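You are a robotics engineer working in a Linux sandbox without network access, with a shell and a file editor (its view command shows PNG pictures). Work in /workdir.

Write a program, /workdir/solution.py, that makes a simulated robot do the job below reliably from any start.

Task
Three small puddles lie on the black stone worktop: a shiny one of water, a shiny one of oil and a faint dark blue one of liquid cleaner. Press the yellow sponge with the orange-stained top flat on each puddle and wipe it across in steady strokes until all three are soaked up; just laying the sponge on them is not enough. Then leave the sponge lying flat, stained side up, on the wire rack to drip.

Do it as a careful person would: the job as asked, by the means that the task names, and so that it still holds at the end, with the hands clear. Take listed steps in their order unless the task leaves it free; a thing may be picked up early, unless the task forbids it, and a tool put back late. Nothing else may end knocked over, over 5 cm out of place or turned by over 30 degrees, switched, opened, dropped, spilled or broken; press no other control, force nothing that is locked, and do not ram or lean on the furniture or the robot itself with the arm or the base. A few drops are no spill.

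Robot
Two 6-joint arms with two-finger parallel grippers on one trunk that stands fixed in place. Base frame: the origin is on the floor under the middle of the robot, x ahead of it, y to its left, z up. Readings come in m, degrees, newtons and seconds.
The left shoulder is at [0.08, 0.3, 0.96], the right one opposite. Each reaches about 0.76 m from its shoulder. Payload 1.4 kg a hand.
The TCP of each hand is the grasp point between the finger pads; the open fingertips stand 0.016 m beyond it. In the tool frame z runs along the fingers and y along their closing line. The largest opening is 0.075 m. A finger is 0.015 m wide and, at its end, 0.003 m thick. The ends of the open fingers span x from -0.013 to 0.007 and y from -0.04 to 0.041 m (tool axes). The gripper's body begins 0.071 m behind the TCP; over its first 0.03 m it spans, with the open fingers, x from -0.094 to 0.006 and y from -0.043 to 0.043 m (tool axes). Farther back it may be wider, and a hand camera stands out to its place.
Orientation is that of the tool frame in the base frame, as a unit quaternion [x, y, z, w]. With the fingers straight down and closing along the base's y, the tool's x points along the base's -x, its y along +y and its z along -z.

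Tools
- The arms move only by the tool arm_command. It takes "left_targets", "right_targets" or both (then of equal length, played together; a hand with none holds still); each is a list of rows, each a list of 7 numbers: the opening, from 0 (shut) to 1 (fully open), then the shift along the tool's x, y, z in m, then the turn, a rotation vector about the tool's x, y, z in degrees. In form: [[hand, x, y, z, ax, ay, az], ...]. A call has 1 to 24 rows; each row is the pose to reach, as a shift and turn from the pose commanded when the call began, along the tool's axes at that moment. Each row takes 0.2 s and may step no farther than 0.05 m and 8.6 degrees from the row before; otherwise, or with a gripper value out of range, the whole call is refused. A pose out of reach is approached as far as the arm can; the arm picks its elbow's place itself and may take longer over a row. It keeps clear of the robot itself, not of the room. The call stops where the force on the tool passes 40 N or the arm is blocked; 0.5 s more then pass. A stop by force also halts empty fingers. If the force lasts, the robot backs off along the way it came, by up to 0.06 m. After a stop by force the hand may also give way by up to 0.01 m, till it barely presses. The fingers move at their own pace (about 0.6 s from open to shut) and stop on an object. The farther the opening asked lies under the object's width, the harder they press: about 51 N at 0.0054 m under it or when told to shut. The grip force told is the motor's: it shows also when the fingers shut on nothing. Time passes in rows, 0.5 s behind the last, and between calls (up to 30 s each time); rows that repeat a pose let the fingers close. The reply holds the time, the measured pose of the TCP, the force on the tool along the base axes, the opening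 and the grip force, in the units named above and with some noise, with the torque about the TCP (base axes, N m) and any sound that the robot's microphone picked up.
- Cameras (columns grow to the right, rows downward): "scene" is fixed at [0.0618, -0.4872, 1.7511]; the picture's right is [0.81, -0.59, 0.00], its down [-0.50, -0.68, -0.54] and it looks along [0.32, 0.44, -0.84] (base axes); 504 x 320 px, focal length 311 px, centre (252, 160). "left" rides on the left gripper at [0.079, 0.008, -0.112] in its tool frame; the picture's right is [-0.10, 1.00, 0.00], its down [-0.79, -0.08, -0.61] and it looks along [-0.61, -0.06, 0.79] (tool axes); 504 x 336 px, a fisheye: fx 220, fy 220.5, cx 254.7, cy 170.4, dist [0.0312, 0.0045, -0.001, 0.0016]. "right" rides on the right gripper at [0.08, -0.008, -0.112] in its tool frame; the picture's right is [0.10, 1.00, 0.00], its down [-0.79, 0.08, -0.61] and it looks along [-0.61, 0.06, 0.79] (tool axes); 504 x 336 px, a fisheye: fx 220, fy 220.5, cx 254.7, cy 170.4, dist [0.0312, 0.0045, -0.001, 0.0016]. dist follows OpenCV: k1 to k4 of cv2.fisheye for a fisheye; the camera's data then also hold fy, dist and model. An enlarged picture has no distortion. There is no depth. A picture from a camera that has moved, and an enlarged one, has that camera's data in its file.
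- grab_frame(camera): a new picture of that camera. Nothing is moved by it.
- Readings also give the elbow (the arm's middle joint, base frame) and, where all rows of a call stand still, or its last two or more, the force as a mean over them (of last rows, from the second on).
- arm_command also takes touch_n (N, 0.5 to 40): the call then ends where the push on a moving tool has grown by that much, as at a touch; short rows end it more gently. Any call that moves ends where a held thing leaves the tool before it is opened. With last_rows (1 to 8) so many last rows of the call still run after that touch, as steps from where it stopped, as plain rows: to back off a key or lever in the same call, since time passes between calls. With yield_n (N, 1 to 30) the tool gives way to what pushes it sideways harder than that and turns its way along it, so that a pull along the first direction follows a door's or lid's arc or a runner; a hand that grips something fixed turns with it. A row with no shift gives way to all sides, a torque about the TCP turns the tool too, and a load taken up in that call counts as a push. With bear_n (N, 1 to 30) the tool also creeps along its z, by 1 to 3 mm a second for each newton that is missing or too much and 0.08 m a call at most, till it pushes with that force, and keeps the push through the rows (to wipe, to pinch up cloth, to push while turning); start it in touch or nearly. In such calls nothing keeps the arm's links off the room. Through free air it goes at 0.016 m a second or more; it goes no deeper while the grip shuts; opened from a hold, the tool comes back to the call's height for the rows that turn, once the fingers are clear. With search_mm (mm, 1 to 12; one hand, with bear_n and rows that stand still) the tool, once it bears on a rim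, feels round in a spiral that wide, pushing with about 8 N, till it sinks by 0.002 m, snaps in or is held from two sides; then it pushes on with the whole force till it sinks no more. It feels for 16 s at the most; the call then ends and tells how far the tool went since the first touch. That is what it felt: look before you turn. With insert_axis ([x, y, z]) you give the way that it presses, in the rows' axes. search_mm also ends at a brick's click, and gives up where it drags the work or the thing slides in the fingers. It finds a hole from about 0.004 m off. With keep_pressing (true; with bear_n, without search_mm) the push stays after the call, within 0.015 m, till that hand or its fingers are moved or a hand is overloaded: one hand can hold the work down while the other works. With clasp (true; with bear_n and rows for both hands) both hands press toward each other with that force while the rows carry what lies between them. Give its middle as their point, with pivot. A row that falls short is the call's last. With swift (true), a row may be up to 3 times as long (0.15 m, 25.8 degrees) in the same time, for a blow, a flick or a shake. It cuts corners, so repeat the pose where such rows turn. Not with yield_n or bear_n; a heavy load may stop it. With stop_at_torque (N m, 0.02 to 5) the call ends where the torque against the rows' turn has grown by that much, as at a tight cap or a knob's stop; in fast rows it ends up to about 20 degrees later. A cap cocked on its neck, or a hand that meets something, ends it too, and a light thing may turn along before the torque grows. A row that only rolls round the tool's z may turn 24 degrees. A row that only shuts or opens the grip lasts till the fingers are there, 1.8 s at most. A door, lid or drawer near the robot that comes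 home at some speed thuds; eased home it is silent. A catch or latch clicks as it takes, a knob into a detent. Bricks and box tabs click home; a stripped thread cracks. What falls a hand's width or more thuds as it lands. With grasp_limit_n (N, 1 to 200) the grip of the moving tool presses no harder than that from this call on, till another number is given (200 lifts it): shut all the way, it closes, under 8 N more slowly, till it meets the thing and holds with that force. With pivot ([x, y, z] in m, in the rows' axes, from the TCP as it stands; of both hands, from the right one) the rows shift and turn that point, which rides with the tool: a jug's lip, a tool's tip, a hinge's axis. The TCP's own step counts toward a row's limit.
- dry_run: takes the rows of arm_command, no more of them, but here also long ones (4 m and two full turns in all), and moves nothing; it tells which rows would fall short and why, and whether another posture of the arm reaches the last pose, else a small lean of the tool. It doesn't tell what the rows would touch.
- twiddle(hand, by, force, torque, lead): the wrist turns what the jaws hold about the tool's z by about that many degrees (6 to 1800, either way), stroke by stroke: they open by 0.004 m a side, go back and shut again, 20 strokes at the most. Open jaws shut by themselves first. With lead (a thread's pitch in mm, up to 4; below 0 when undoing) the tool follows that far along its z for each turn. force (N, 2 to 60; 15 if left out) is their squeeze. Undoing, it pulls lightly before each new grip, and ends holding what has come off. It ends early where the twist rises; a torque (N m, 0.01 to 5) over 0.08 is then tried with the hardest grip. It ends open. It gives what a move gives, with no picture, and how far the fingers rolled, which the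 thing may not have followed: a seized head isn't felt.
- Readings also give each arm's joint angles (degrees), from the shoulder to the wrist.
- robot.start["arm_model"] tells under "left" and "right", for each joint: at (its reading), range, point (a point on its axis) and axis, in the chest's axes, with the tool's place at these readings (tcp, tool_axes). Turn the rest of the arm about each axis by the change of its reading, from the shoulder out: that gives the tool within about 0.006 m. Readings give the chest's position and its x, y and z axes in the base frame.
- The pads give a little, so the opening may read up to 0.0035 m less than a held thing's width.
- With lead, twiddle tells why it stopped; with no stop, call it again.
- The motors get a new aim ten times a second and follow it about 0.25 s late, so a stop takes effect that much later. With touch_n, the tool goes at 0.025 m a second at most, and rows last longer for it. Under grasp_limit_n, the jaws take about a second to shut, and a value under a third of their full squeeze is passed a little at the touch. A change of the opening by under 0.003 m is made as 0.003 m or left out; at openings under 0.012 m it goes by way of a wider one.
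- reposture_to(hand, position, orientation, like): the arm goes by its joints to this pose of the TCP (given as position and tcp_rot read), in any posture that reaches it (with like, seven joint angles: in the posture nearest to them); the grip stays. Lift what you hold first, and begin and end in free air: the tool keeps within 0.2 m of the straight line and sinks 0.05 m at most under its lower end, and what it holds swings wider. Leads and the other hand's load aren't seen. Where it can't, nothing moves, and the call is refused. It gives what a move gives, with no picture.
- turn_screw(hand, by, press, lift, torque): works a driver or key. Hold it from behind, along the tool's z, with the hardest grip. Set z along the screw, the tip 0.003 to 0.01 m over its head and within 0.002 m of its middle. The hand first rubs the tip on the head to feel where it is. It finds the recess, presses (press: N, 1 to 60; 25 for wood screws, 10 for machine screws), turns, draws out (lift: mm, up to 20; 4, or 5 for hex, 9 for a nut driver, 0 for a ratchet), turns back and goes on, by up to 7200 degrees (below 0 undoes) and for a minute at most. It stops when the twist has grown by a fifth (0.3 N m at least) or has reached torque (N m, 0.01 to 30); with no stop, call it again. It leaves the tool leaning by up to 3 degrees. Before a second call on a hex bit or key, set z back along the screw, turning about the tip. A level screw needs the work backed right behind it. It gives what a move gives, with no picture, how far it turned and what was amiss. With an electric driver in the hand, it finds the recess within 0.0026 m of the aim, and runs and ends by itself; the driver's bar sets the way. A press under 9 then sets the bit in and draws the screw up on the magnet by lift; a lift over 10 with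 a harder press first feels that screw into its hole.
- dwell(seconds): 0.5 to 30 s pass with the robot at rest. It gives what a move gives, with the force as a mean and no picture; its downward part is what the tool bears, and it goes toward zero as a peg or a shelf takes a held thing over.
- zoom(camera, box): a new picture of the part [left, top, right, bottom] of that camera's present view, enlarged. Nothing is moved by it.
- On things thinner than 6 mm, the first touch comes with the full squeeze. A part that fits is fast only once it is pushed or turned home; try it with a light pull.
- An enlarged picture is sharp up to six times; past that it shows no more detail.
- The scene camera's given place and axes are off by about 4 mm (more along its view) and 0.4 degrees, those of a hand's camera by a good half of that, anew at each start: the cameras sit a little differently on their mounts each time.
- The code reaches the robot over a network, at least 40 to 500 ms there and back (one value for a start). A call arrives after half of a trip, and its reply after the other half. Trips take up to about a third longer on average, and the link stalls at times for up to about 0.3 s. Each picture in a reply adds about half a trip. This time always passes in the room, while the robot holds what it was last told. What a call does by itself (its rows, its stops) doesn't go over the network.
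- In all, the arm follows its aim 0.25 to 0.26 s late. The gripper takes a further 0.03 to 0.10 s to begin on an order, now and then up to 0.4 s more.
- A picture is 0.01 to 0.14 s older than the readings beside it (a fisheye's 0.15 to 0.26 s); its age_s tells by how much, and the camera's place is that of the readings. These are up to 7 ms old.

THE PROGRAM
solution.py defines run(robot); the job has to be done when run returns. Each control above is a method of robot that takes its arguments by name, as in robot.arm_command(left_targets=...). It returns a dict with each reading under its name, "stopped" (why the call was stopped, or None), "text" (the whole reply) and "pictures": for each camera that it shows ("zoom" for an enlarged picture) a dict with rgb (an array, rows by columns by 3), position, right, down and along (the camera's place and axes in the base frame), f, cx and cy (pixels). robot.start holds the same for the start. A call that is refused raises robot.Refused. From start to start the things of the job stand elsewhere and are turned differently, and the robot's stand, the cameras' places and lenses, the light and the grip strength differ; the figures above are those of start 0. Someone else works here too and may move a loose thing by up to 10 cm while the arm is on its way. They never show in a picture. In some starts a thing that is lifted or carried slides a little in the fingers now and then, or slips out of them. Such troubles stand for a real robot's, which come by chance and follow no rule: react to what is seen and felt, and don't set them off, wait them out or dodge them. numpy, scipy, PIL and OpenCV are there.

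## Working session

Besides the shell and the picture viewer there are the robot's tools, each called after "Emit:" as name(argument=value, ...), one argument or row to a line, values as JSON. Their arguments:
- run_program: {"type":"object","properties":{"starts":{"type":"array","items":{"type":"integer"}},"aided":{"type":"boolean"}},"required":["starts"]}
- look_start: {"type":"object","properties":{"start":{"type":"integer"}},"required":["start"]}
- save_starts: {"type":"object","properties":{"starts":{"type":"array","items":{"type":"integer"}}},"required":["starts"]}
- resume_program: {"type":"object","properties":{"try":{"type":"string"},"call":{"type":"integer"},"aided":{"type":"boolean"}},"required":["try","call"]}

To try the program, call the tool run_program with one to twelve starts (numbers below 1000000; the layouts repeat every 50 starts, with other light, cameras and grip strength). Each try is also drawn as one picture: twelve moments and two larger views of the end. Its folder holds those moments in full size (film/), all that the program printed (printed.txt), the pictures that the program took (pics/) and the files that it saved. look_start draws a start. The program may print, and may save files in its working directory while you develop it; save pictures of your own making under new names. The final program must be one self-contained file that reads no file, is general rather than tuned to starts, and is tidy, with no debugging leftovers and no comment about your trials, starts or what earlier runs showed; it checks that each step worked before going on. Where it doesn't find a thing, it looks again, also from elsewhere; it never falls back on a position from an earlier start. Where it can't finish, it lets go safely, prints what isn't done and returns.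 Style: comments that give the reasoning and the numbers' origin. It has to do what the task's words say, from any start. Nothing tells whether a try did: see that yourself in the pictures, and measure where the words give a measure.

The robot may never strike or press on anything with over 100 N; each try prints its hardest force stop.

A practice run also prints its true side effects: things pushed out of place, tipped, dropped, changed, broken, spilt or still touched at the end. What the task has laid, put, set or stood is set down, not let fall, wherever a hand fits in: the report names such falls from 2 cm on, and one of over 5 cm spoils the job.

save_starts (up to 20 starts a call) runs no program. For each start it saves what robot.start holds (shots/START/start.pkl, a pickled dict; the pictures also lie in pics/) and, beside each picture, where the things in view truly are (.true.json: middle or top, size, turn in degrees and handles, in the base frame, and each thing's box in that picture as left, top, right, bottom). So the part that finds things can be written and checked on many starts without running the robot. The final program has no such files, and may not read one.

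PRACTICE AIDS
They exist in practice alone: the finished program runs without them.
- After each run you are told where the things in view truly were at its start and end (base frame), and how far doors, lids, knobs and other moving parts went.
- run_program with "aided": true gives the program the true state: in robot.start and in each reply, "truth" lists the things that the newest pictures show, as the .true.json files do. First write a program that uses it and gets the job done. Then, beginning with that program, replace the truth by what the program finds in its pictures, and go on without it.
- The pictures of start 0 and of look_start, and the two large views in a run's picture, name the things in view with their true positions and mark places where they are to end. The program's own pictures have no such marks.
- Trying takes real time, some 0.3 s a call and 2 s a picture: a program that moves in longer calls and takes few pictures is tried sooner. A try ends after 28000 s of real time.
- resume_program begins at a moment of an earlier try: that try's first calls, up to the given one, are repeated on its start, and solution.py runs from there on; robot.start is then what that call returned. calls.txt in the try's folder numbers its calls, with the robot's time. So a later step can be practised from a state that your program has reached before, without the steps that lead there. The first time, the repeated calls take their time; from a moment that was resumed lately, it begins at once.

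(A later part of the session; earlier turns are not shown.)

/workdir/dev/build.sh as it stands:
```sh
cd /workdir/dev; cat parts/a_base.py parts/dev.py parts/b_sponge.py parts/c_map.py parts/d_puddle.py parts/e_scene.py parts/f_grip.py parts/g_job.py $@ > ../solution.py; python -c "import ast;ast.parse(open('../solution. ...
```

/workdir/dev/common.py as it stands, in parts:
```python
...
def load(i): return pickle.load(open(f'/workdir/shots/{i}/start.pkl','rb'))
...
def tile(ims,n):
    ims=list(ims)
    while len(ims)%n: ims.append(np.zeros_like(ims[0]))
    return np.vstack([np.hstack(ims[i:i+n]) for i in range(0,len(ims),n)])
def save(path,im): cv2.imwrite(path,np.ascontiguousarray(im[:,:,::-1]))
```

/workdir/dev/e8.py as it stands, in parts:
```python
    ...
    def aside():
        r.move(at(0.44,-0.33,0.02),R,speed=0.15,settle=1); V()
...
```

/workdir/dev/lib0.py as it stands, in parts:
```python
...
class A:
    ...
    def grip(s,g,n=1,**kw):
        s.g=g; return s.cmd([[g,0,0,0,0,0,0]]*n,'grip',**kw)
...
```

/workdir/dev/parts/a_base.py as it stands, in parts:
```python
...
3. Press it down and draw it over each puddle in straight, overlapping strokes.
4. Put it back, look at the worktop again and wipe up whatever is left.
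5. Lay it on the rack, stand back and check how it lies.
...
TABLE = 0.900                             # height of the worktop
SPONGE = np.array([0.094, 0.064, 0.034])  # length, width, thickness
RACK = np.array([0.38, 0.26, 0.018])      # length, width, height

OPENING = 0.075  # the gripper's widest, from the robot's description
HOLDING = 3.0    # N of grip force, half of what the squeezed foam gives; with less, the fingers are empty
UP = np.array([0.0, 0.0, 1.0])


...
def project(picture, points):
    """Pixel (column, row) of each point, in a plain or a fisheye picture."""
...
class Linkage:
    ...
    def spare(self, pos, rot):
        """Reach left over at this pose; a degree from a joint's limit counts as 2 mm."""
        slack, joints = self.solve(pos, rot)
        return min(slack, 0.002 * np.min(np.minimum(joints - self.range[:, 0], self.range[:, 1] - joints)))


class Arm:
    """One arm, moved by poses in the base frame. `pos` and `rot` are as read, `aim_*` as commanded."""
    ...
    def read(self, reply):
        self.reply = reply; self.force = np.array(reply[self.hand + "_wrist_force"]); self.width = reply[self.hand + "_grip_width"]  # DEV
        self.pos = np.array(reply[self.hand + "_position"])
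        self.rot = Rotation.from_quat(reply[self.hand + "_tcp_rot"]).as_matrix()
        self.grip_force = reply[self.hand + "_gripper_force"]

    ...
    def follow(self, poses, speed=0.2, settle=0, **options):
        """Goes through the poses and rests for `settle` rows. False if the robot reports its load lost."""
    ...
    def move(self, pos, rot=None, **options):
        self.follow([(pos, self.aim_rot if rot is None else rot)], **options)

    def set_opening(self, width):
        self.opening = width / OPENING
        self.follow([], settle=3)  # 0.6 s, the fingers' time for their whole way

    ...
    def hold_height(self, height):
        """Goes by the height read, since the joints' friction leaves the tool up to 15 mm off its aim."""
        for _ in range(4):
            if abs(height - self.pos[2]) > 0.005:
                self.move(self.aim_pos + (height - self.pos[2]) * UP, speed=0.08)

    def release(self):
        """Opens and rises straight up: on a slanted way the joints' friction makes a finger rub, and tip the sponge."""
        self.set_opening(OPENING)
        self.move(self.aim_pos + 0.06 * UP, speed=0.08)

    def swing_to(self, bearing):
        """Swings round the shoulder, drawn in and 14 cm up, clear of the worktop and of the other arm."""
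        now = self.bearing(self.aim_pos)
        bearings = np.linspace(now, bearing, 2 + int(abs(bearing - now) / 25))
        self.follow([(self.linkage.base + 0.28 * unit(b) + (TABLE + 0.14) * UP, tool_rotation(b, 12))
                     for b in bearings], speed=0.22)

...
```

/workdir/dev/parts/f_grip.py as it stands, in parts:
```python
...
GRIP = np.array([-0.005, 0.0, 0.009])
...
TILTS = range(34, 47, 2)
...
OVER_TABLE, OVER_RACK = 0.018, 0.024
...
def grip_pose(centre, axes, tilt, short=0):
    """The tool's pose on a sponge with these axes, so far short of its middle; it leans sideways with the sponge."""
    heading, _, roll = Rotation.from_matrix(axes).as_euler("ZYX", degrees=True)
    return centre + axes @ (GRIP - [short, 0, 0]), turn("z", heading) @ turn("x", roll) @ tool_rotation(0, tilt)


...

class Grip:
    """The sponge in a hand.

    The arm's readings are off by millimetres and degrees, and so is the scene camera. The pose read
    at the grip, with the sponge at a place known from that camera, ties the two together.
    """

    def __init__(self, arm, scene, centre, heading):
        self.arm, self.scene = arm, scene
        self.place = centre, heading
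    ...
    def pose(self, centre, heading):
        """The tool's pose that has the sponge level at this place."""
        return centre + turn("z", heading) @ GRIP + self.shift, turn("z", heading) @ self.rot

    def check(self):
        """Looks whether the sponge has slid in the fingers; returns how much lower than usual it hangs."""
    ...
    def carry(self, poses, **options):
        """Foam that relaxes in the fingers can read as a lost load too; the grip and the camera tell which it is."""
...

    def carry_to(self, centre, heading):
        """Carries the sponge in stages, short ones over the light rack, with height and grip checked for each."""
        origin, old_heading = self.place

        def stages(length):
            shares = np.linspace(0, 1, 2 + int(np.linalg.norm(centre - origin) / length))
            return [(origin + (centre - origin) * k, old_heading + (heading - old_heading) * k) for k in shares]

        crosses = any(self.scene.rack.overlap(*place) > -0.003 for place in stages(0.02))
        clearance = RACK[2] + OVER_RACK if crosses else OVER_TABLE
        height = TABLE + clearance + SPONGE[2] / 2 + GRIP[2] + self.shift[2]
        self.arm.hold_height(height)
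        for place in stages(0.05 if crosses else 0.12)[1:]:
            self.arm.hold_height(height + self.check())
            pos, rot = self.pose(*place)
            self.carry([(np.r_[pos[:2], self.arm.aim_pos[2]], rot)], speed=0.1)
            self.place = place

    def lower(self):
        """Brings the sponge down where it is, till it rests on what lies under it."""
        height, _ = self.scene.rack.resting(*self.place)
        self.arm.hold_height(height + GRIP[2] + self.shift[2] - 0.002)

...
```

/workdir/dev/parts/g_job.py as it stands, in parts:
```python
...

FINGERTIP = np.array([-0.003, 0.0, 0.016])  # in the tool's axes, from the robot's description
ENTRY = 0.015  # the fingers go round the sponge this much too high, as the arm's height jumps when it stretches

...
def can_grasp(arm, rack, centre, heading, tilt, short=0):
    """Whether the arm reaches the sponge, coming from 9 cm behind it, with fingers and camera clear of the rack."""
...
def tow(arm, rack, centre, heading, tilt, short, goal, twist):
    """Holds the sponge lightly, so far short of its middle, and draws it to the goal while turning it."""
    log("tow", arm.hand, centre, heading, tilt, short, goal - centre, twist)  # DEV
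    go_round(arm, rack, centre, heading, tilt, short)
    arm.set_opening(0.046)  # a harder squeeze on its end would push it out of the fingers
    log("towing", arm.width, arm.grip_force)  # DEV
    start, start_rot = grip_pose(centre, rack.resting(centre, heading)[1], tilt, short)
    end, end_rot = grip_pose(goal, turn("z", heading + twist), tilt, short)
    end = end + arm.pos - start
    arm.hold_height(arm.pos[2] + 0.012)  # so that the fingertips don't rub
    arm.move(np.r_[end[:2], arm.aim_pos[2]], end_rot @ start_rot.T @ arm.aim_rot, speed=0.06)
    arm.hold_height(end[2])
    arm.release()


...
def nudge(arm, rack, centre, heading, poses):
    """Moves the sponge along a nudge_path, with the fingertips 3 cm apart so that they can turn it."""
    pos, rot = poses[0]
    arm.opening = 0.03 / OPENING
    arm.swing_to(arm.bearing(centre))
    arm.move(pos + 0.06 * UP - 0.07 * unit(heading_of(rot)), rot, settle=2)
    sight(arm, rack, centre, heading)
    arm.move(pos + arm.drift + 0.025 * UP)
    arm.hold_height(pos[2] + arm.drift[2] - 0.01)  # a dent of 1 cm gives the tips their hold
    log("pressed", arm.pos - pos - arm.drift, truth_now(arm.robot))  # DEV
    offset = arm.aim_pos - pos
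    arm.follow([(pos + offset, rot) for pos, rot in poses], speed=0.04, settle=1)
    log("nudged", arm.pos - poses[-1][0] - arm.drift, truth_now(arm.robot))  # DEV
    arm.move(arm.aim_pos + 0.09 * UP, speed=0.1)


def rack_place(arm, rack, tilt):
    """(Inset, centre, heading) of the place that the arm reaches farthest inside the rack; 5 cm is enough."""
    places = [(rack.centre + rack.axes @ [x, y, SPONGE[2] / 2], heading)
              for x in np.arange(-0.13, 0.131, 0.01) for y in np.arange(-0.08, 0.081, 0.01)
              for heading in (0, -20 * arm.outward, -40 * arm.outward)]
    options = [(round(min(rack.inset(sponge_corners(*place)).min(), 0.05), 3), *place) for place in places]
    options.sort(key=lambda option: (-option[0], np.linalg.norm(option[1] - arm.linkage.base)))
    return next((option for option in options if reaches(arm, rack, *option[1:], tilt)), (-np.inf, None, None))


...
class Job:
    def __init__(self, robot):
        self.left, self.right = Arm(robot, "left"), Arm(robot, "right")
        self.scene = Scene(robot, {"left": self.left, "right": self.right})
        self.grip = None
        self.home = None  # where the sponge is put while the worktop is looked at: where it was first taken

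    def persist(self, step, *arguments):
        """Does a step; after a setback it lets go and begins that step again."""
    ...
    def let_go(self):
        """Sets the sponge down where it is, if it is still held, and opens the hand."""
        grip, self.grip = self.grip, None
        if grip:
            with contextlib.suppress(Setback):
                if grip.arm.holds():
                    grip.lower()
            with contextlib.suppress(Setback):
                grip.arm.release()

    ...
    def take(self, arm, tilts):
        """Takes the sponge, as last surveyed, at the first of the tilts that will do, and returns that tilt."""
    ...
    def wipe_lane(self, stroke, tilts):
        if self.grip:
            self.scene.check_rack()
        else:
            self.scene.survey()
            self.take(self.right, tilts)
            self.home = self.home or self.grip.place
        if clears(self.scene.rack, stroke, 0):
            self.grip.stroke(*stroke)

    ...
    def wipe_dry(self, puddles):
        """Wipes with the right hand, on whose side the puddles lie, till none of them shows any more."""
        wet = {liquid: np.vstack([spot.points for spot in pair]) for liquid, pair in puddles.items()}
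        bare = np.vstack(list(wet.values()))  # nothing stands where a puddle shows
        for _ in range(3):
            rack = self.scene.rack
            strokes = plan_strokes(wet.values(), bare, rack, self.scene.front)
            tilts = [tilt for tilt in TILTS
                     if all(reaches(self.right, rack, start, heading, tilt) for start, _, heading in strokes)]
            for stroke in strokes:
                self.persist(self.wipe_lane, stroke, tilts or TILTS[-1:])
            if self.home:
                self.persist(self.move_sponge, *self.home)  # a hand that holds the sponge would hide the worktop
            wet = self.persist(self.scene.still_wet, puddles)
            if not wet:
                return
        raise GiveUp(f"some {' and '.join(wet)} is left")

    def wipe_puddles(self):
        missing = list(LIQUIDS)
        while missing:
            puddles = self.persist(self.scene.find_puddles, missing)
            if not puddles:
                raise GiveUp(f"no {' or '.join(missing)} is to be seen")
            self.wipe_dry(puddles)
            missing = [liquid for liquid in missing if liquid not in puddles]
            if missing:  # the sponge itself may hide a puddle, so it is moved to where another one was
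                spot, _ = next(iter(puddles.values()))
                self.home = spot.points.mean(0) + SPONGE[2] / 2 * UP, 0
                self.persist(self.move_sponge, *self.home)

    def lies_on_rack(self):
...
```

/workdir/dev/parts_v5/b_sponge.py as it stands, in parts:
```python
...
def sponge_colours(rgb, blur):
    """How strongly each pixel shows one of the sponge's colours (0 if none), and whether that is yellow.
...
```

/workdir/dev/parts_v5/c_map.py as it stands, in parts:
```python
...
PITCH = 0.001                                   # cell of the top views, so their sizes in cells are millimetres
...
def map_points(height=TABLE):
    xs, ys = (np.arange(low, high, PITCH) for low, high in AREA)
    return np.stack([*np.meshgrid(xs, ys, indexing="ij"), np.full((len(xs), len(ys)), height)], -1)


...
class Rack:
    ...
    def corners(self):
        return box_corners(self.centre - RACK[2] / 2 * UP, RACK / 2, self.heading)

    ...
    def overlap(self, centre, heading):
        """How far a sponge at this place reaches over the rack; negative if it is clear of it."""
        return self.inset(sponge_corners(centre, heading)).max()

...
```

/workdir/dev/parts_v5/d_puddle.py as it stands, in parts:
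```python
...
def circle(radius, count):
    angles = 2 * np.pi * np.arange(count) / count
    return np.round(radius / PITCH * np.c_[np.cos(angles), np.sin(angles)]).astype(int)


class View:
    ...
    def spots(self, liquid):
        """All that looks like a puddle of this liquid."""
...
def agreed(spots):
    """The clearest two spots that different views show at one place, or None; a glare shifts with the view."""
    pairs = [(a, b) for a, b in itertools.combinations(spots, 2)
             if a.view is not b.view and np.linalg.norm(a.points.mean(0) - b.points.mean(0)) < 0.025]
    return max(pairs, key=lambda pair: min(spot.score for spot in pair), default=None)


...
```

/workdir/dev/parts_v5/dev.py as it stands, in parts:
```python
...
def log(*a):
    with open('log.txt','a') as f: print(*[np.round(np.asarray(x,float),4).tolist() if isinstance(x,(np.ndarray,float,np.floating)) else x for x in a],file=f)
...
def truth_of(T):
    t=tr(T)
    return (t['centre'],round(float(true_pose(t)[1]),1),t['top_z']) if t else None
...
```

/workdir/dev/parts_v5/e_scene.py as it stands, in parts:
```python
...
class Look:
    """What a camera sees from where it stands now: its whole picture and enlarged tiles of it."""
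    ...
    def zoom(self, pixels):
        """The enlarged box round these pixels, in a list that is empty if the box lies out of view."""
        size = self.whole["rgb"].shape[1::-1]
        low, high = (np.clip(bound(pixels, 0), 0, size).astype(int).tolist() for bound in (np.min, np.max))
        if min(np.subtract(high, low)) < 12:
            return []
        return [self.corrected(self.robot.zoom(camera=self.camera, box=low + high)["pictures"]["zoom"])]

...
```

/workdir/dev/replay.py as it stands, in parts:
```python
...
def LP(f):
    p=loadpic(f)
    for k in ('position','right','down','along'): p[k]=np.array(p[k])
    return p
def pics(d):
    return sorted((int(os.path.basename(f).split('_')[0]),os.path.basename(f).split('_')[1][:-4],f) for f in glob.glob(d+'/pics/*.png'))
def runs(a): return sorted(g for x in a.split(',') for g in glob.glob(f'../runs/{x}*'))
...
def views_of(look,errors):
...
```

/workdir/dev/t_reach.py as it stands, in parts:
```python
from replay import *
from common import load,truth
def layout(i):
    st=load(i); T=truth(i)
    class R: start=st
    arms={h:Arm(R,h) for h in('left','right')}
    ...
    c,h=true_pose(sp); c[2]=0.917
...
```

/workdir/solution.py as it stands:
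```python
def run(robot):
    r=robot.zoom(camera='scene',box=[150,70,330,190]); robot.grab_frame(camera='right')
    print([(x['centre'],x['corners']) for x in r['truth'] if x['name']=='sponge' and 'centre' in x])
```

Emit:
resume_program(
  try="044_start348",
  call=301,
  aided=true,
)

```text
start 348: the program ran to its end; ended at 390 s after 2 calls; force stops 0; side effects: sponge is still touched; picture: runs/045_start348/film.png
truly, at the start (base frame, m): sponge middle [0.614, 0.016, 0.917]; drying rack top [0.65, 0.21, 0.918], turned 0.0 degrees; drying rack middle [0.65, 0.21, 0.909], turned 0.0 degrees; top left island unit drawer middle [0.617, 0.01, 0.769], slid to 0.0 (shut 0.0, open 0.475); middle island unit drawer middle [0.617, -0.6, 0.768], slid to 0.0 (shut 0.0, open 0.475)
truly, at the end (base frame, m): sponge middle [0.568, 0.024, 0.945]; drying rack top [0.65, 0.21, 0.918], turned 0.0 degrees; top left island unit drawer middle [0.617, 0.01, 0.769], slid to 0.0 (shut 0.0, open 0.475); drying rack middle [0.65, 0.21, 0.909], turned 0.0 degrees; empty portion cup middle [0.76, -0.155, 0.917], turned -90.0 degrees; empty portion cup middle [0.845, -0.17, 0.917], turned -90.0 degrees; second left island unit drawer middle [0.617, 0.01, 0.628], slid to 0.0 (shut 0.0, open 0.475); cup of orange wash middle [0.779, -0.282, 0.917], turned -90.0 degrees; cup of rose wash middle [0.9, -0.266, 0.917], turned -90.0 degrees
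truly, parts that move: top left island unit drawer slides from 0 (shut) to 475 (open) mm: 0 at the start, 0 to 0 on the way, 0 at the end; middle island unit drawer slides from 0 (shut) to 475 (open) mm: 0 at the start, 0 to 0 on the way, 0 at the end; second left island unit drawer slides from 0 (shut) to 475 (open) mm: 0 at the start, 0 to 0 on the way, 0 at the end; third left island unit drawer slides from 0 (shut) to 475 (open) mm: 0 at the start, 0 to 0 on the way, 0 at the end
[([0.57, 0.025, 0.946], [[0.621, 0.003, 0.944], [0.606, 0.067, 0.944], [0.519, 0.046, 0.947], [0.534, -0.017, 0.947]])]
```

```bash
cd /workdir/dev; python - <<'E'
from replay import *
import glob
fs=sorted(glob.glob('../runs/045_start348/pics/*.png'))[-2:]
save('../view/a.png',tile([cv2.resize(cv2.imread(f)[...,::-1],(750,500)) for f in fs],2))
E
```

```text
(no output)
```

View /workdir/view/a.png

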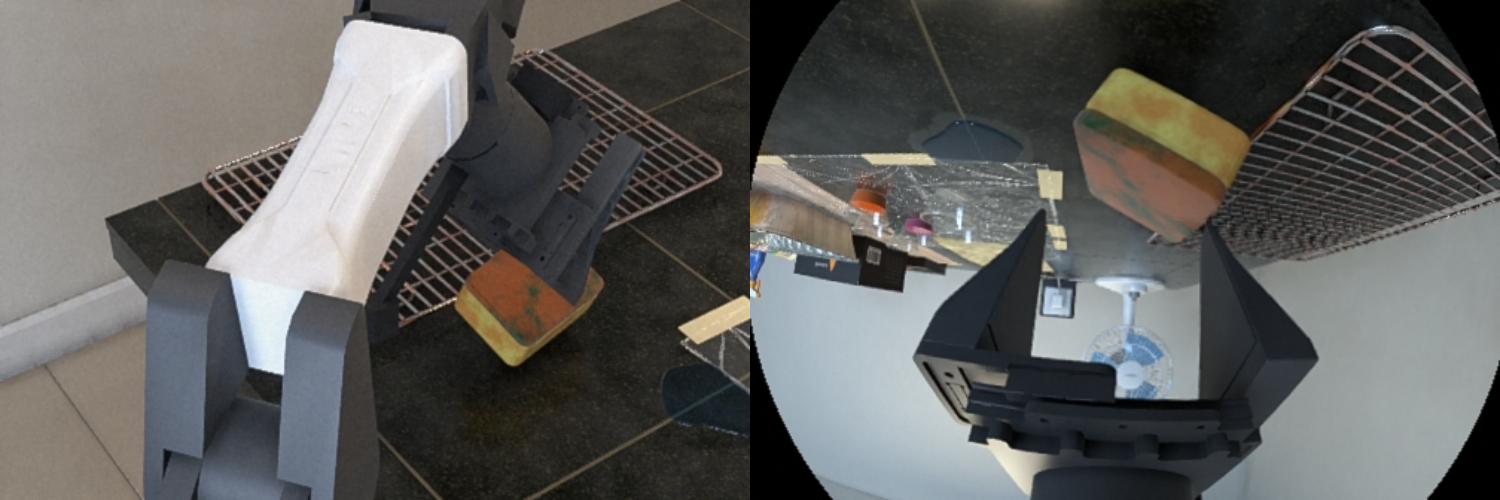

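```bash
cd /workdir/dev; cat > r1.py <<'E'
import numpy as np
from scipy.spatial.transform import Rotation as R
def T(robot,tag):
    r=robot.zoom(camera='scene',box=[150,70,330,190]); robot.zoom(camera='right',box=[160,20,380,200])
    t=[t for t in r['truth'] if t['name']=='sponge' and 'centre' in t]
    print(tag,[(x['centre'],x['top_z']) for x in t])
def run(robot):
    rot=R.from_quat(robot.start['right_tcp_rot']).as_matrix(); p0=np.array(robot.start['right_position']); T(robot,'start')
    for d in STEPS:
        r=robot.arm_command(right_targets=[[1,*(rot.T@np.array(x)/1000),0,0,0] for x in d]); T(robot,f'{d[-1]} -> {np.round(1000*(r["right_position"]-p0)).tolist()}')
E
(cat r1.py; echo 'STEPS=[[(-3,-2,15)]]*4+[[(-9,-5,20)],[(0,0,-20)],[(0,0,-20)]]') > ../solution.py
```

```text
(no output)
```

Emit:
resume_program(
  try="044_start348",
  call=299,
  aided=true,
)

```text
start 348: the program ran to its end; ended at 400 s after 23 calls; force stops 0; side effects: sponge is still touched; picture: runs/046_start348/film.png
truly, at the start (base frame, m): sponge middle [0.614, 0.016, 0.917]; drying rack top [0.65, 0.21, 0.918], turned 0.0 degrees; drying rack middle [0.65, 0.21, 0.909], turned 0.0 degrees; top left island unit drawer middle [0.617, 0.01, 0.769], slid to 0.0 (shut 0.0, open 0.475); middle island unit drawer middle [0.617, -0.6, 0.768], slid to 0.0 (shut 0.0, open 0.475)
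truly, at the end (base frame, m): sponge middle [0.58, 0.028, 0.917]; drying rack top [0.65, 0.21, 0.918], turned 0.0 degrees; top left island unit drawer middle [0.617, 0.01, 0.769], slid to 0.0 (shut 0.0, open 0.475); drying rack middle [0.65, 0.21, 0.909], turned 0.0 degrees; empty portion cup middle [0.76, -0.155, 0.917], turned -90.0 degrees; second left island unit drawer middle [0.617, 0.01, 0.628], slid to 0.0 (shut 0.0, open 0.475); empty portion cup middle [0.845, -0.17, 0.917], turned -90.0 degrees; cup of orange wash middle [0.779, -0.282, 0.917], turned -90.0 degrees; cup of rose wash middle [0.9, -0.266, 0.917], turned -90.0 degrees
truly, parts that move: top left island unit drawer slides from 0 (shut) to 475 (open) mm: 0 at the start, 0 to 0 on the way, 0 at the end; middle island unit drawer slides from 0 (shut) to 475 (open) mm: 0 at the start, 0 to 0 on the way, 0 at the end; second left island unit drawer slides from 0 (shut) to 475 (open) mm: 0 at the start, 0 to 0 on the way, 0 at the end; third left island unit drawer slides from 0 (shut) to 475 (open) mm: 0 at the start, 0 to 0 on the way, 0 at the end
start [([0.58, 0.028, 0.917], 0.932)]
(-3, -2, 15) -> [-4.0, -3.0, 8.0] [([0.58, 0.028, 0.917], 0.932)]
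(-3, -2, 15) -> [-7.0, -5.0, 23.0] [([0.58, 0.028, 0.917], 0.932)]
(-3, -2, 15) -> [-9.0, -7.0, 47.0] [([0.58, 0.028, 0.917], 0.932)]
(-3, -2, 15) -> [-12.0, -10.0, 55.0] [([0.58, 0.028, 0.917], 0.932)]
(-9, -5, 20) -> [-20.0, -15.0, 53.0] [([0.58, 0.028, 0.917], 0.932)]
(0, 0, -20) -> [-19.0, -15.0, 44.0] [([0.58, 0.028, 0.917], 0.932)]
(0, 0, -20) -> [-21.0, -15.0, 21.0] [([0.58, 0.028, 0.917], 0.933)]
```

```bash
cd /workdir/dev; (cat r1.py; echo 'STEPS=[[(-11*k/4,-8*k/4,15*k) for k in (1,2,3,4)],[(0,0,0)]*10,[(0,0,-15),(0,0,-30),(0,0,-45)],[(0,6,0)],[(0,0,15),(0,0,30),(0,0,45)]]') > ../solution.py
```

```text
(no output)
```

Emit:
resume_program(
  try="044_start348",
  call=299,
  aided=true,
)

```text
start 348: the program ran to its end; ended at 399 s after 17 calls; force stops 0; side effects: none; picture: runs/047_start348/film.png
truly, at the start (base frame, m): sponge middle [0.614, 0.016, 0.917]; drying rack top [0.65, 0.21, 0.918], turned 0.0 degrees; drying rack middle [0.65, 0.21, 0.909], turned 0.0 degrees; top left island unit drawer middle [0.617, 0.01, 0.769], slid to 0.0 (shut 0.0, open 0.475); middle island unit drawer middle [0.617, -0.6, 0.768], slid to 0.0 (shut 0.0, open 0.475)
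truly, at the end (base frame, m): sponge middle [0.579, 0.043, 0.917]; drying rack top [0.65, 0.21, 0.918], turned 0.0 degrees; top left island unit drawer middle [0.617, 0.01, 0.769], slid to 0.0 (shut 0.0, open 0.475); drying rack middle [0.65, 0.21, 0.909], turned 0.0 degrees; empty portion cup middle [0.76, -0.155, 0.917], turned -90.0 degrees; empty portion cup middle [0.845, -0.17, 0.917], turned -90.0 degrees; second left island unit drawer middle [0.617, 0.01, 0.628], slid to 0.0 (shut 0.0, open 0.475); cup of orange wash middle [0.779, -0.282, 0.917], turned -90.0 degrees; cup of rose wash middle [0.9, -0.266, 0.917], turned -90.0 degrees
truly, parts that move: top left island unit drawer slides from 0 (shut) to 475 (open) mm: 0 at the start, 0 to 0 on the way, 0 at the end; middle island unit drawer slides from 0 (shut) to 475 (open) mm: 0 at the start, 0 to 0 on the way, 0 at the end; second left island unit drawer slides from 0 (shut) to 475 (open) mm: 0 at the start, 0 to 0 on the way, 0 at the end; third left island unit drawer slides from 0 (shut) to 475 (open) mm: 0 at the start, 0 to 0 on the way, 0 at the end
start [([0.58, 0.028, 0.917], 0.932)]
(-11.0, -8.0, 60) -> [-12.0, -10.0, 49.0] [([0.576, 0.041, 0.917], 0.932)]
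(0, 0, 0) -> [-12.0, -10.0, 48.0] [([0.576, 0.041, 0.917], 0.932)]
(0, 0, -45) -> [-9.0, -7.0, 14.0] [([0.578, 0.042, 0.917], 0.937)]
(0, 6, 0) -> [-9.0, -5.0, 17.0] [([0.579, 0.043, 0.917], 0.935)]
(0, 0, 45) -> [-12.0, -7.0, 53.0] [([0.579, 0.043, 0.917], 0.932)]
```

```bash
cd /workdir/dev; cat > t_cling.py <<'E'
from replay import *
ims=[]
for r in sys.argv[1].split(','):
  for n,c,f in pics(runs(r)[0]):
    if c=='right' and n>0:
      p=LP(f); 
      # tool frame from the camera's data
      Rc=np.array([[0.10,1.0,0.0],[-0.79,0.08,-0.61],[-0.61,0.06,0.79]]); u,s,vt=np.linalg.svd(Rc); Rc=u@vt
      rot=np.array([p['right'],p['down'],p['along']]).T@Rc; pos=p['position']-rot@[0.08,-0.008,-0.112]
      ch,_=sponge_colours(p['rgb'],1); im=p['rgb'].copy(); out=[]
      for side in(-1,1):
        tip=pos+rot@(FINGERTIP+[0,side*OPENING/2,0]); uv=project(p,tip); rows,cols=np.indices(ch.shape); d=np.hypot(cols-uv[0],rows-uv[1])
        out.append(round(float(d[ch>0].min()),1)); cv2.circle(im,tuple(uv.astype(int).tolist()),10,(0,255,255),1)
      print(r,n,out); ims.append(cv2.resize(im[20:220,150:400],None,fx=1.6,fy=1.6))
save('../view/a.png',tile(ims,4))
E
python t_cling.py 042,045,041,043,039
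```

```text
042 133 [34.1, 4.3]
045 345 [46.5, 7.9]
041 134 [50.6, 39.8]
043 133 [31.6, 29.3]
039 130 [9.7, 0.6]
039 133 [6.9, 2.0]
039 137 [9.1, 0.6]
039 140 [6.9, 0.6]
039 143 [6.7, 0.6]
039 146 [3.9, 0.6]
039 150 [15.9, 8.5]
039 153 [25.0, 14.1]
039 156 [34.3, 28.7]
```

View /workdir/view/a.png

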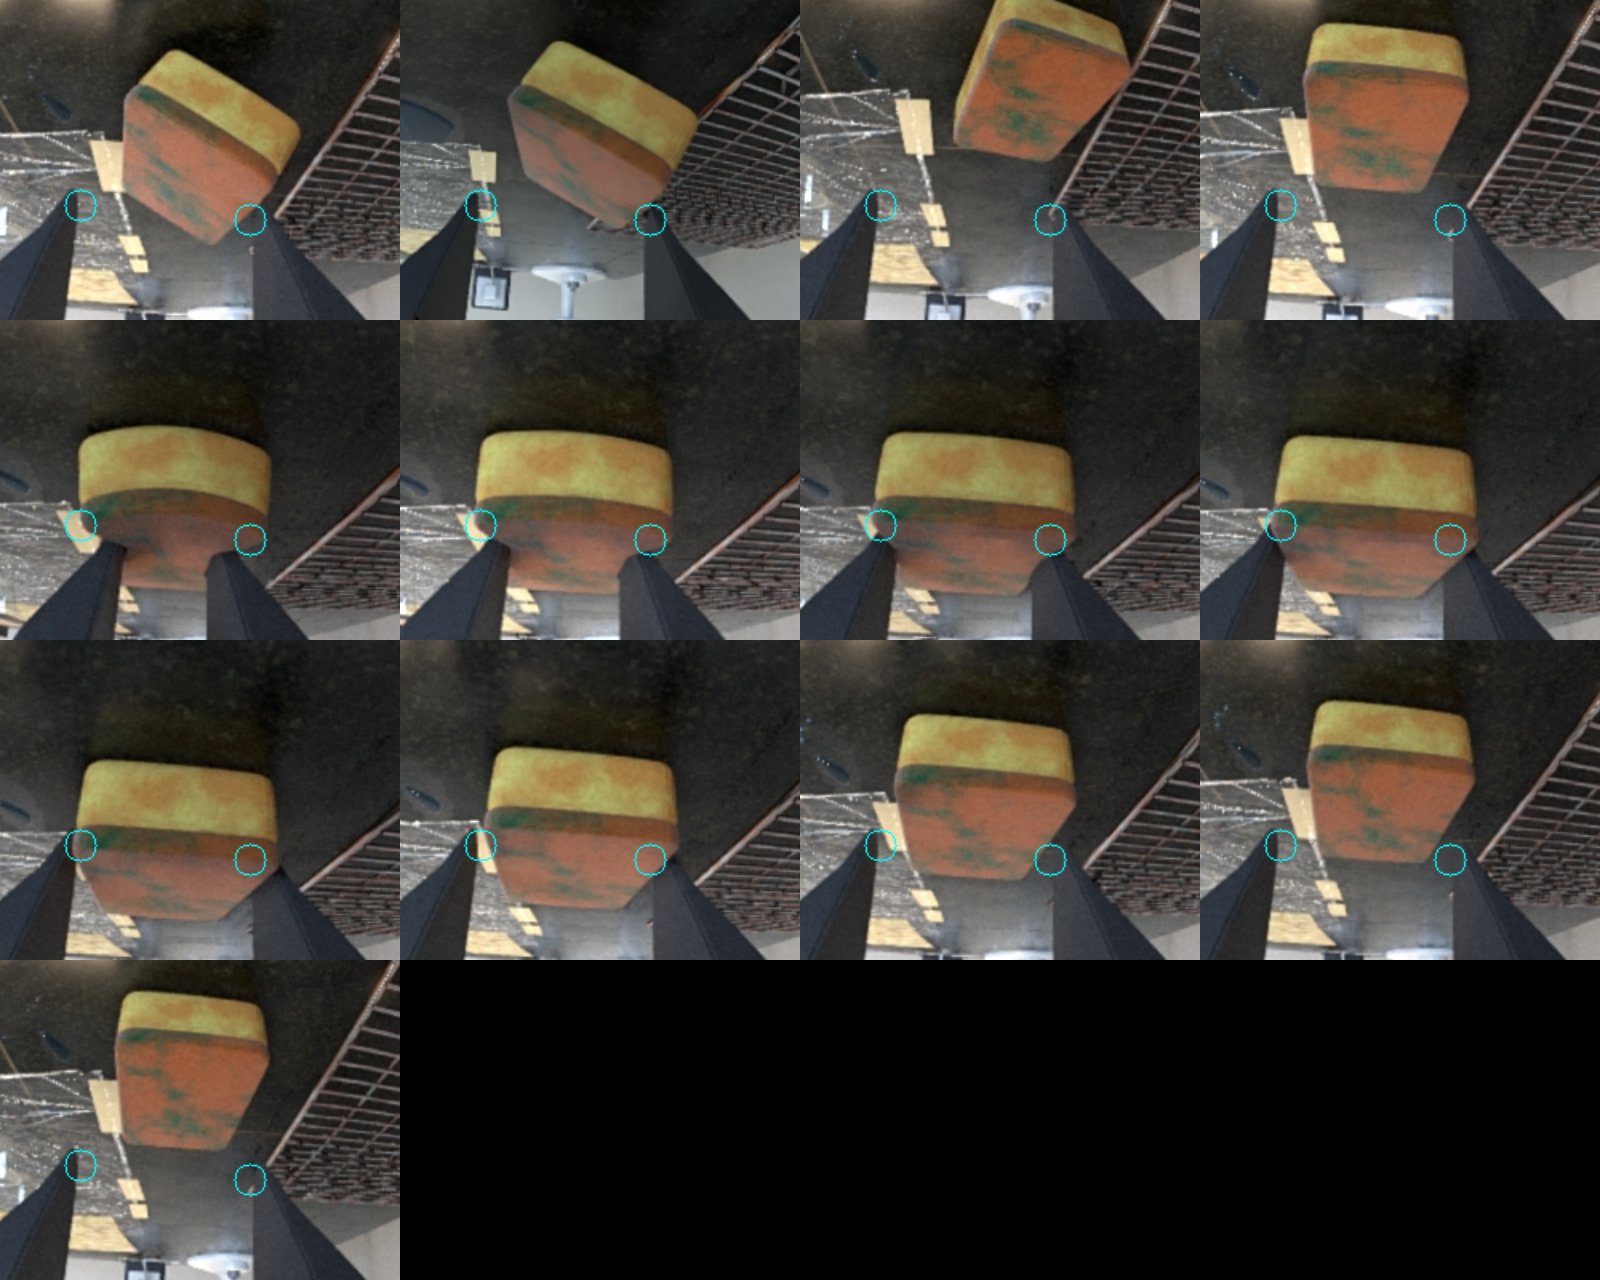

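```bash
cd /workdir/dev; python - <<'E'
p='parts/a_base.py'; s=open(p).read()
old=s[s.index('    def release(self):'):s.index('    def swing_to')]
s=s.replace(old,'')
s=s.replace('''OPENING = 0.075  # the gripper's widest, from the robot's description
HOLDING = 3.0    # N of grip force, half of what the squeezed foam gives; with less, the fingers are empty
UP = np.array([0.0, 0.0, 1.0])
''','''# From the robot's description: the gripper's widest opening, and its fingertips in the tool's axes.
OPENING = 0.075
FINGERTIP = np.array([-0.003, 0.0, 0.016])

HOLDING = 3.0  # N of grip force, half of what the squeezed foam gives; with less, the fingers are empty
UP = np.array([0.0, 0.0, 1.0])
''')
s=s.replace('''4. Put it back, look at the worktop again and wipe up whatever is left.''','''4. Put it aside, look at the worktop again and wipe up whatever is left.''')
open(p,'w').write(s)

p='parts/f_grip.py'; s=open(p).read()
s=s.replace('''class Grip:
''','''def clinging_side(arm):
    """1 or -1 if the sponge hangs on the fingertip on that side of the tool's y, else 0."""
    picture = Look(arm.robot, arm.hand).whole
    chroma, _ = sponge_colours(picture["rgb"], 1)
    pixels = np.argwhere(chroma)[:, ::-1]
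    for side in -1, 1:
        tip = project(picture, arm.pos + arm.rot @ (FINGERTIP + [0, side * arm.opening * OPENING / 2, 0]))
        # Hanging, it comes within 8 pixels of the tip; lying 3 cm under the tips, it stays twice as far off.
        log("  cling", side, np.sort(np.linalg.norm(pixels - tip, axis=1))[[0, 20]] if len(pixels) > 20 else None)  # DEV
        if np.sum(np.linalg.norm(pixels - tip, axis=1) < 14) > 20:
            return side
    return 0


def withdraw(arm):
    """Raises the fingers off the sponge, which a finger that rubs on the way can lift with it.

    They rise slowly and straight up, since on a slanted way the joints' friction pulls them aside.
    If the sponge comes along all the same, they put it back and try again with that finger farther off.
    """
    low = arm.aim_pos
    for tries_left in 2, 1, 0:
        arm.follow([(low + height * UP, arm.aim_rot) for height in (0.04, 0.07)], speed=0.03, settle=2)
        side = clinging_side(arm)
        if not (side and tries_left):
            return
        log("CLINGS", side)  # DEV
        low = low + 0.005 * side * arm.aim_rot[:, 1]
        arm.move(low, speed=0.05)


def release(arm):
    arm.set_opening(OPENING)
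    withdraw(arm)


class Grip:
''')
old=s[s.index('    def carry_to('):s.index('    def lower(self)')]
s=s.replace(old,'''    def carry_to(self, centre, heading):
        """Carries the sponge in stages, short ones near the light rack, with height and grip checked for each."""
        origin, old_heading = self.place

        def stages(length):
            shares = np.linspace(0, 1, 2 + int(np.linalg.norm(centre - origin) / length))
            return [(origin + (centre - origin) * k, old_heading + (heading - old_heading) * k) for k in shares]

        rack, arm = self.scene.rack, self.arm
        crosses = any(rack.overlap(*place) > -0.003 for place in stages(0.02))
        for place in stages(0.05 if crosses else 0.12)[1:]:
            high = crosses and max(rack.overlap(*self.place), rack.overlap(*place)) > -0.03
            height = TABLE + (RACK[2] + OVER_RACK if high else OVER_TABLE) + SPONGE[2] / 2 + GRIP[2] + self.shift[2]
            if arm.pos[2] < height - 0.01:  # the camera tells how far the sponge hangs only once it is lifted
                arm.hold_height(height)
            arm.hold_height(height + self.check())
            pos, rot = self.pose(*place)
            self.carry([(np.r_[pos[:2], arm.aim_pos[2]], rot)], speed=0.1)
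            self.place = place

''')
open(p,'w').write(s)

p='parts/g_job.py'; s=open(p).read()
s=s.replace('''FINGERTIP = np.array([-0.003, 0.0, 0.016])  # in the tool's axes, from the robot's description
''','')
s=s.replace('''    arm.hold_height(end[2])
    arm.release()''','''    arm.hold_height(end[2])
    release(arm)''')
s=s.replace('grip.arm.release()','release(grip.arm)')
s=s.replace('''    arm.move(arm.aim_pos + 0.09 * UP, speed=0.1)
''','''    withdraw(arm)
''')
s=s.replace('''def rack_place(arm, rack, tilt):''','''def parking_place(arm, scene, wet):
    """A place for the sponge near the wet points but 10 cm from them, where it neither hides nor tints any."""
    stone = np.any([view.stone for view in scene.first_views], axis=0)
    roomy = ndimage.distance_transform_edt(stone) * PITCH > 0.07  # half the sponge's diagonal and an error
    places = map_points(TABLE + SPONGE[2] / 2)[::10, ::10][roomy[::10, ::10]]
    for place in sorted(places, key=lambda place: np.linalg.norm(place - wet.mean(0))):
        if (place[0] > scene.front and np.linalg.norm(wet - place, axis=1).min() > 0.1
                and all(can_grasp(arm, scene.rack, place, 0, tilt) for tilt in TILTS)):
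            return place, 0
    return None


def rack_place(arm, rack, tilt):''')
s=s.replace('''        self.home = None  # where the sponge is put while the worktop is looked at: where it was first taken
''','')
s=s.replace('''            self.take(self.right, tilts)
            self.home = self.home or self.grip.place
''','''            self.take(self.right, tilts)
''')
s=s.replace('''            if self.home:
                self.persist(self.move_sponge, *self.home)  # a hand that holds the sponge would hide the worktop
''','''            # A hand that holds the sponge would hide the worktop. With no room aside, it goes back where it lay.
            self.persist(self.move_sponge, *(parking_place(self.right, self.scene, bare) or self.scene.sponge))
''')
s=s.replace('''                self.home = spot.points.mean(0) + SPONGE[2] / 2 * UP, 0
                self.persist(self.move_sponge, *self.home)
''','''                self.persist(self.move_sponge, spot.points.mean(0) + SPONGE[2] / 2 * UP, 0)
''')
open(p,'w').write(s)
E
cat > r2.py <<'E'


def run(robot):
    import pickle
    st=pickle.load(open('/workdir/shots/%d/start.pkl'%LAY,'rb')) if 'arm_model' not in robot.start else robot.start
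    robot.start['arm_model']=st['arm_model']
    a=Arm(robot,'right'); T=lambda tag:print(tag,truth_of(robot.zoom(camera='scene',box=[150,70,330,190])),np.round(a.pos,3))
    T('start'); side=clinging_side(a); print('side',side)
    low=np.array(LOW)-np.array(OFF)+0.005*side*a.rot[:,1]
    a.move(low,speed=0.05); T('down'); withdraw(a); T('up')
E
(cat r2.py; echo 'LAY=48; LOW=[0.577,0.021,0.922]; OFF=[-0.001,-0.005,0.016]') > r3.py; sh build.sh r3.py; grep -n "home" parts/*.py
```

```text
(no output)
```

Emit:
resume_program(
  try="044_start348",
  call=301,
  aided=true,
)

```text
start 348: the program ran to its end; ended at 398 s after 7 calls; force stops 0; side effects: none; picture: runs/048_start348/film.png
truly, at the start (base frame, m): sponge middle [0.614, 0.016, 0.917]; drying rack top [0.65, 0.21, 0.918], turned 0.0 degrees; drying rack middle [0.65, 0.21, 0.909], turned 0.0 degrees; top left island unit drawer middle [0.617, 0.01, 0.769], slid to 0.0 (shut 0.0, open 0.475); middle island unit drawer middle [0.617, -0.6, 0.768], slid to 0.0 (shut 0.0, open 0.475)
truly, at the end (base frame, m): sponge middle [0.58, 0.028, 0.917]; drying rack top [0.65, 0.21, 0.918], turned 0.0 degrees; top left island unit drawer middle [0.617, 0.01, 0.769], slid to 0.0 (shut 0.0, open 0.475); drying rack middle [0.65, 0.21, 0.909], turned 0.0 degrees; empty portion cup middle [0.76, -0.155, 0.917], turned -90.0 degrees; empty portion cup middle [0.845, -0.17, 0.917], turned -90.0 degrees; second left island unit drawer middle [0.617, 0.01, 0.628], slid to 0.0 (shut 0.0, open 0.475); cup of orange wash middle [0.779, -0.282, 0.917], turned -90.0 degrees; cup of rose wash middle [0.9, -0.266, 0.917], turned -90.0 degrees
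truly, parts that move: top left island unit drawer slides from 0 (shut) to 475 (open) mm: 0 at the start, 0 to 0 on the way, 0 at the end; middle island unit drawer slides from 0 (shut) to 475 (open) mm: 0 at the start, 0 to 0 on the way, 0 at the end; second left island unit drawer slides from 0 (shut) to 475 (open) mm: 0 at the start, 0 to 0 on the way, 0 at the end; third left island unit drawer slides from 0 (shut) to 475 (open) mm: 0 at the start, 0 to 0 on the way, 0 at the end
start ([0.57, 0.025, 0.946], 13.6, 0.973) [0.556 0.012 0.988]
side 0
down ([0.58, 0.028, 0.917], 0.6, 0.932) [0.577 0.026 0.927]
up ([0.58, 0.028, 0.917], 0.6, 0.932) [0.562 0.015 0.984]
```

```bash
cd /workdir/dev; grep cling ../runs/048_start348/log.txt; cat > t_park.py <<'E'
from t_reach import *
import replay
for d in runs(sys.argv[1]):
    P=[p for p in pics(d) if p[0]>0]; code=''.join({'zoom':'z','scene':'s'}.get(p[1],'h') for p in P)
    m=re.search(r'(s)(z{5,6}?)s?(z)z*?((?:hzz)+)(?!z)',code); s=int(d.split('start')[1])
    n=6 if code[m.start(2):].startswith('zzzzzzs') or code[m.start(2):].startswith('zzzzzzz') else 5
    k=m.start(2)+n+(code[m.start(2)+n]=='s')
    look=([p[2] for p in P[m.start(2):m.start(2)+n]],P[m.start(1)][2],P[k][2],[[P[k+1][2],P[k+2][2]] for k in range(m.start(4),m.end(4),3)])
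    try: V,rack,sp=views_of(look,{})
    except Exception as e: print(d,'skip',e); continue
    pud={l:agreed([s for v in V for s in v.spots(l)]) for l in LIQUIDS}
    wet=np.vstack([s.points for p in pud.values() if p for s in p])
    class S: pass
    S.first_views=V; S.rack=rack; S.front=rack.corners()[:,0].min(); arm=layout(s%50)[0]['right']; t0=time.time()
    pl=parking_place(arm,S,wet); t=time.time()-t0
    ap=[round(1000*arm.linkage.spare(p+[-0.09,0,0.06],r)) for p,r in (grip_pose(pl[0],np.eye(3),t) for t in (34,40,46,50))]
    print(d[-3:],rack.centre[:2].round(3),pl[0][:2].round(3),(pl[0]-rack.centre+[0.6,0.16,0])[:2].round(3),ap,round(t,2),flush=True)
E
timeout 560 python t_park.py 032,044
```

```text
  cling -1 [43.9039, 46.1436]
  cling 1 [12.8292, 14.8224]
  cling -1 [43.8274, 45.8054]
  cling 1 [34.0183, 37.2788]
305 [0.645 0.112] [ 0.57 -0.33] [ 0.525 -0.282] [96, 114, 127, 117] 0.31
306 [0.601 0.18 ] [ 0.52 -0.28] [ 0.519 -0.3  ] [98, 114, 106, 97] 0.37
315 [0.656 0.114] [ 0.58 -0.33] [ 0.524 -0.284] [95, 114, 131, 121] 0.34
../runs/032_start316 skip replay.sponge_corners() argument after * must be an iterable, not NoneType
317 [0.594 0.285] [ 0.52 -0.17] [ 0.526 -0.295] [93, 109, 119, 110] 0.47
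319 [0.644 0.145] [ 0.57 -0.29] [ 0.526 -0.275] [96, 115, 126, 116] 0.31
330 [0.592 0.165] [ 0.52 -0.28] [ 0.528 -0.285] [98, 114, 106, 97] 0.27
../runs/032_start338 skip replay.sponge_corners() argument after * must be an iterable, not NoneType
340 [0.662 0.167] [ 0.58 -0.28] [ 0.518 -0.287] [95, 114, 131, 121] 0.26
345 [0.648 0.215] [ 0.57 -0.23] [ 0.522 -0.285] [94, 113, 130, 120] 0.26
346 [0.657 0.214] [ 0.58 -0.23] [ 0.523 -0.284] [93, 112, 132, 124] 0.35
348 [0.647 0.208] [ 0.57 -0.23] [ 0.523 -0.278] [94, 113, 130, 120] 0.31
307 [0.609 0.104] [ 0.54 -0.34] [ 0.531 -0.284] [97, 115, 115, 105] 0.28
317 [0.594 0.285] [ 0.52 -0.17] [ 0.526 -0.295] [93, 109, 119, 110] 0.41
319 [0.644 0.145] [ 0.57 -0.29] [ 0.526 -0.275] [96, 115, 126, 116] 0.32
348 [0.647 0.208] [ 0.57 -0.23] [ 0.523 -0.278] [94, 113, 130, 120] 0.35
```

```bash
cd /workdir/dev; python - <<'E'
p='parts/f_grip.py'; s=open(p).read()
s=s.replace("# Hanging, it comes within 8 pixels of the tip; lying 3 cm under the tips, it stays twice as far off.","# Hanging, its colours come within 15 pixels of the tip; lying 3 cm under the tips, it stays 30 off.")
s=s.replace("axis=1) < 14) > 20","axis=1) < 21) > 20")
open(p,'w').write(s)
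E
sh build.sh
```

```text
(no output)
```

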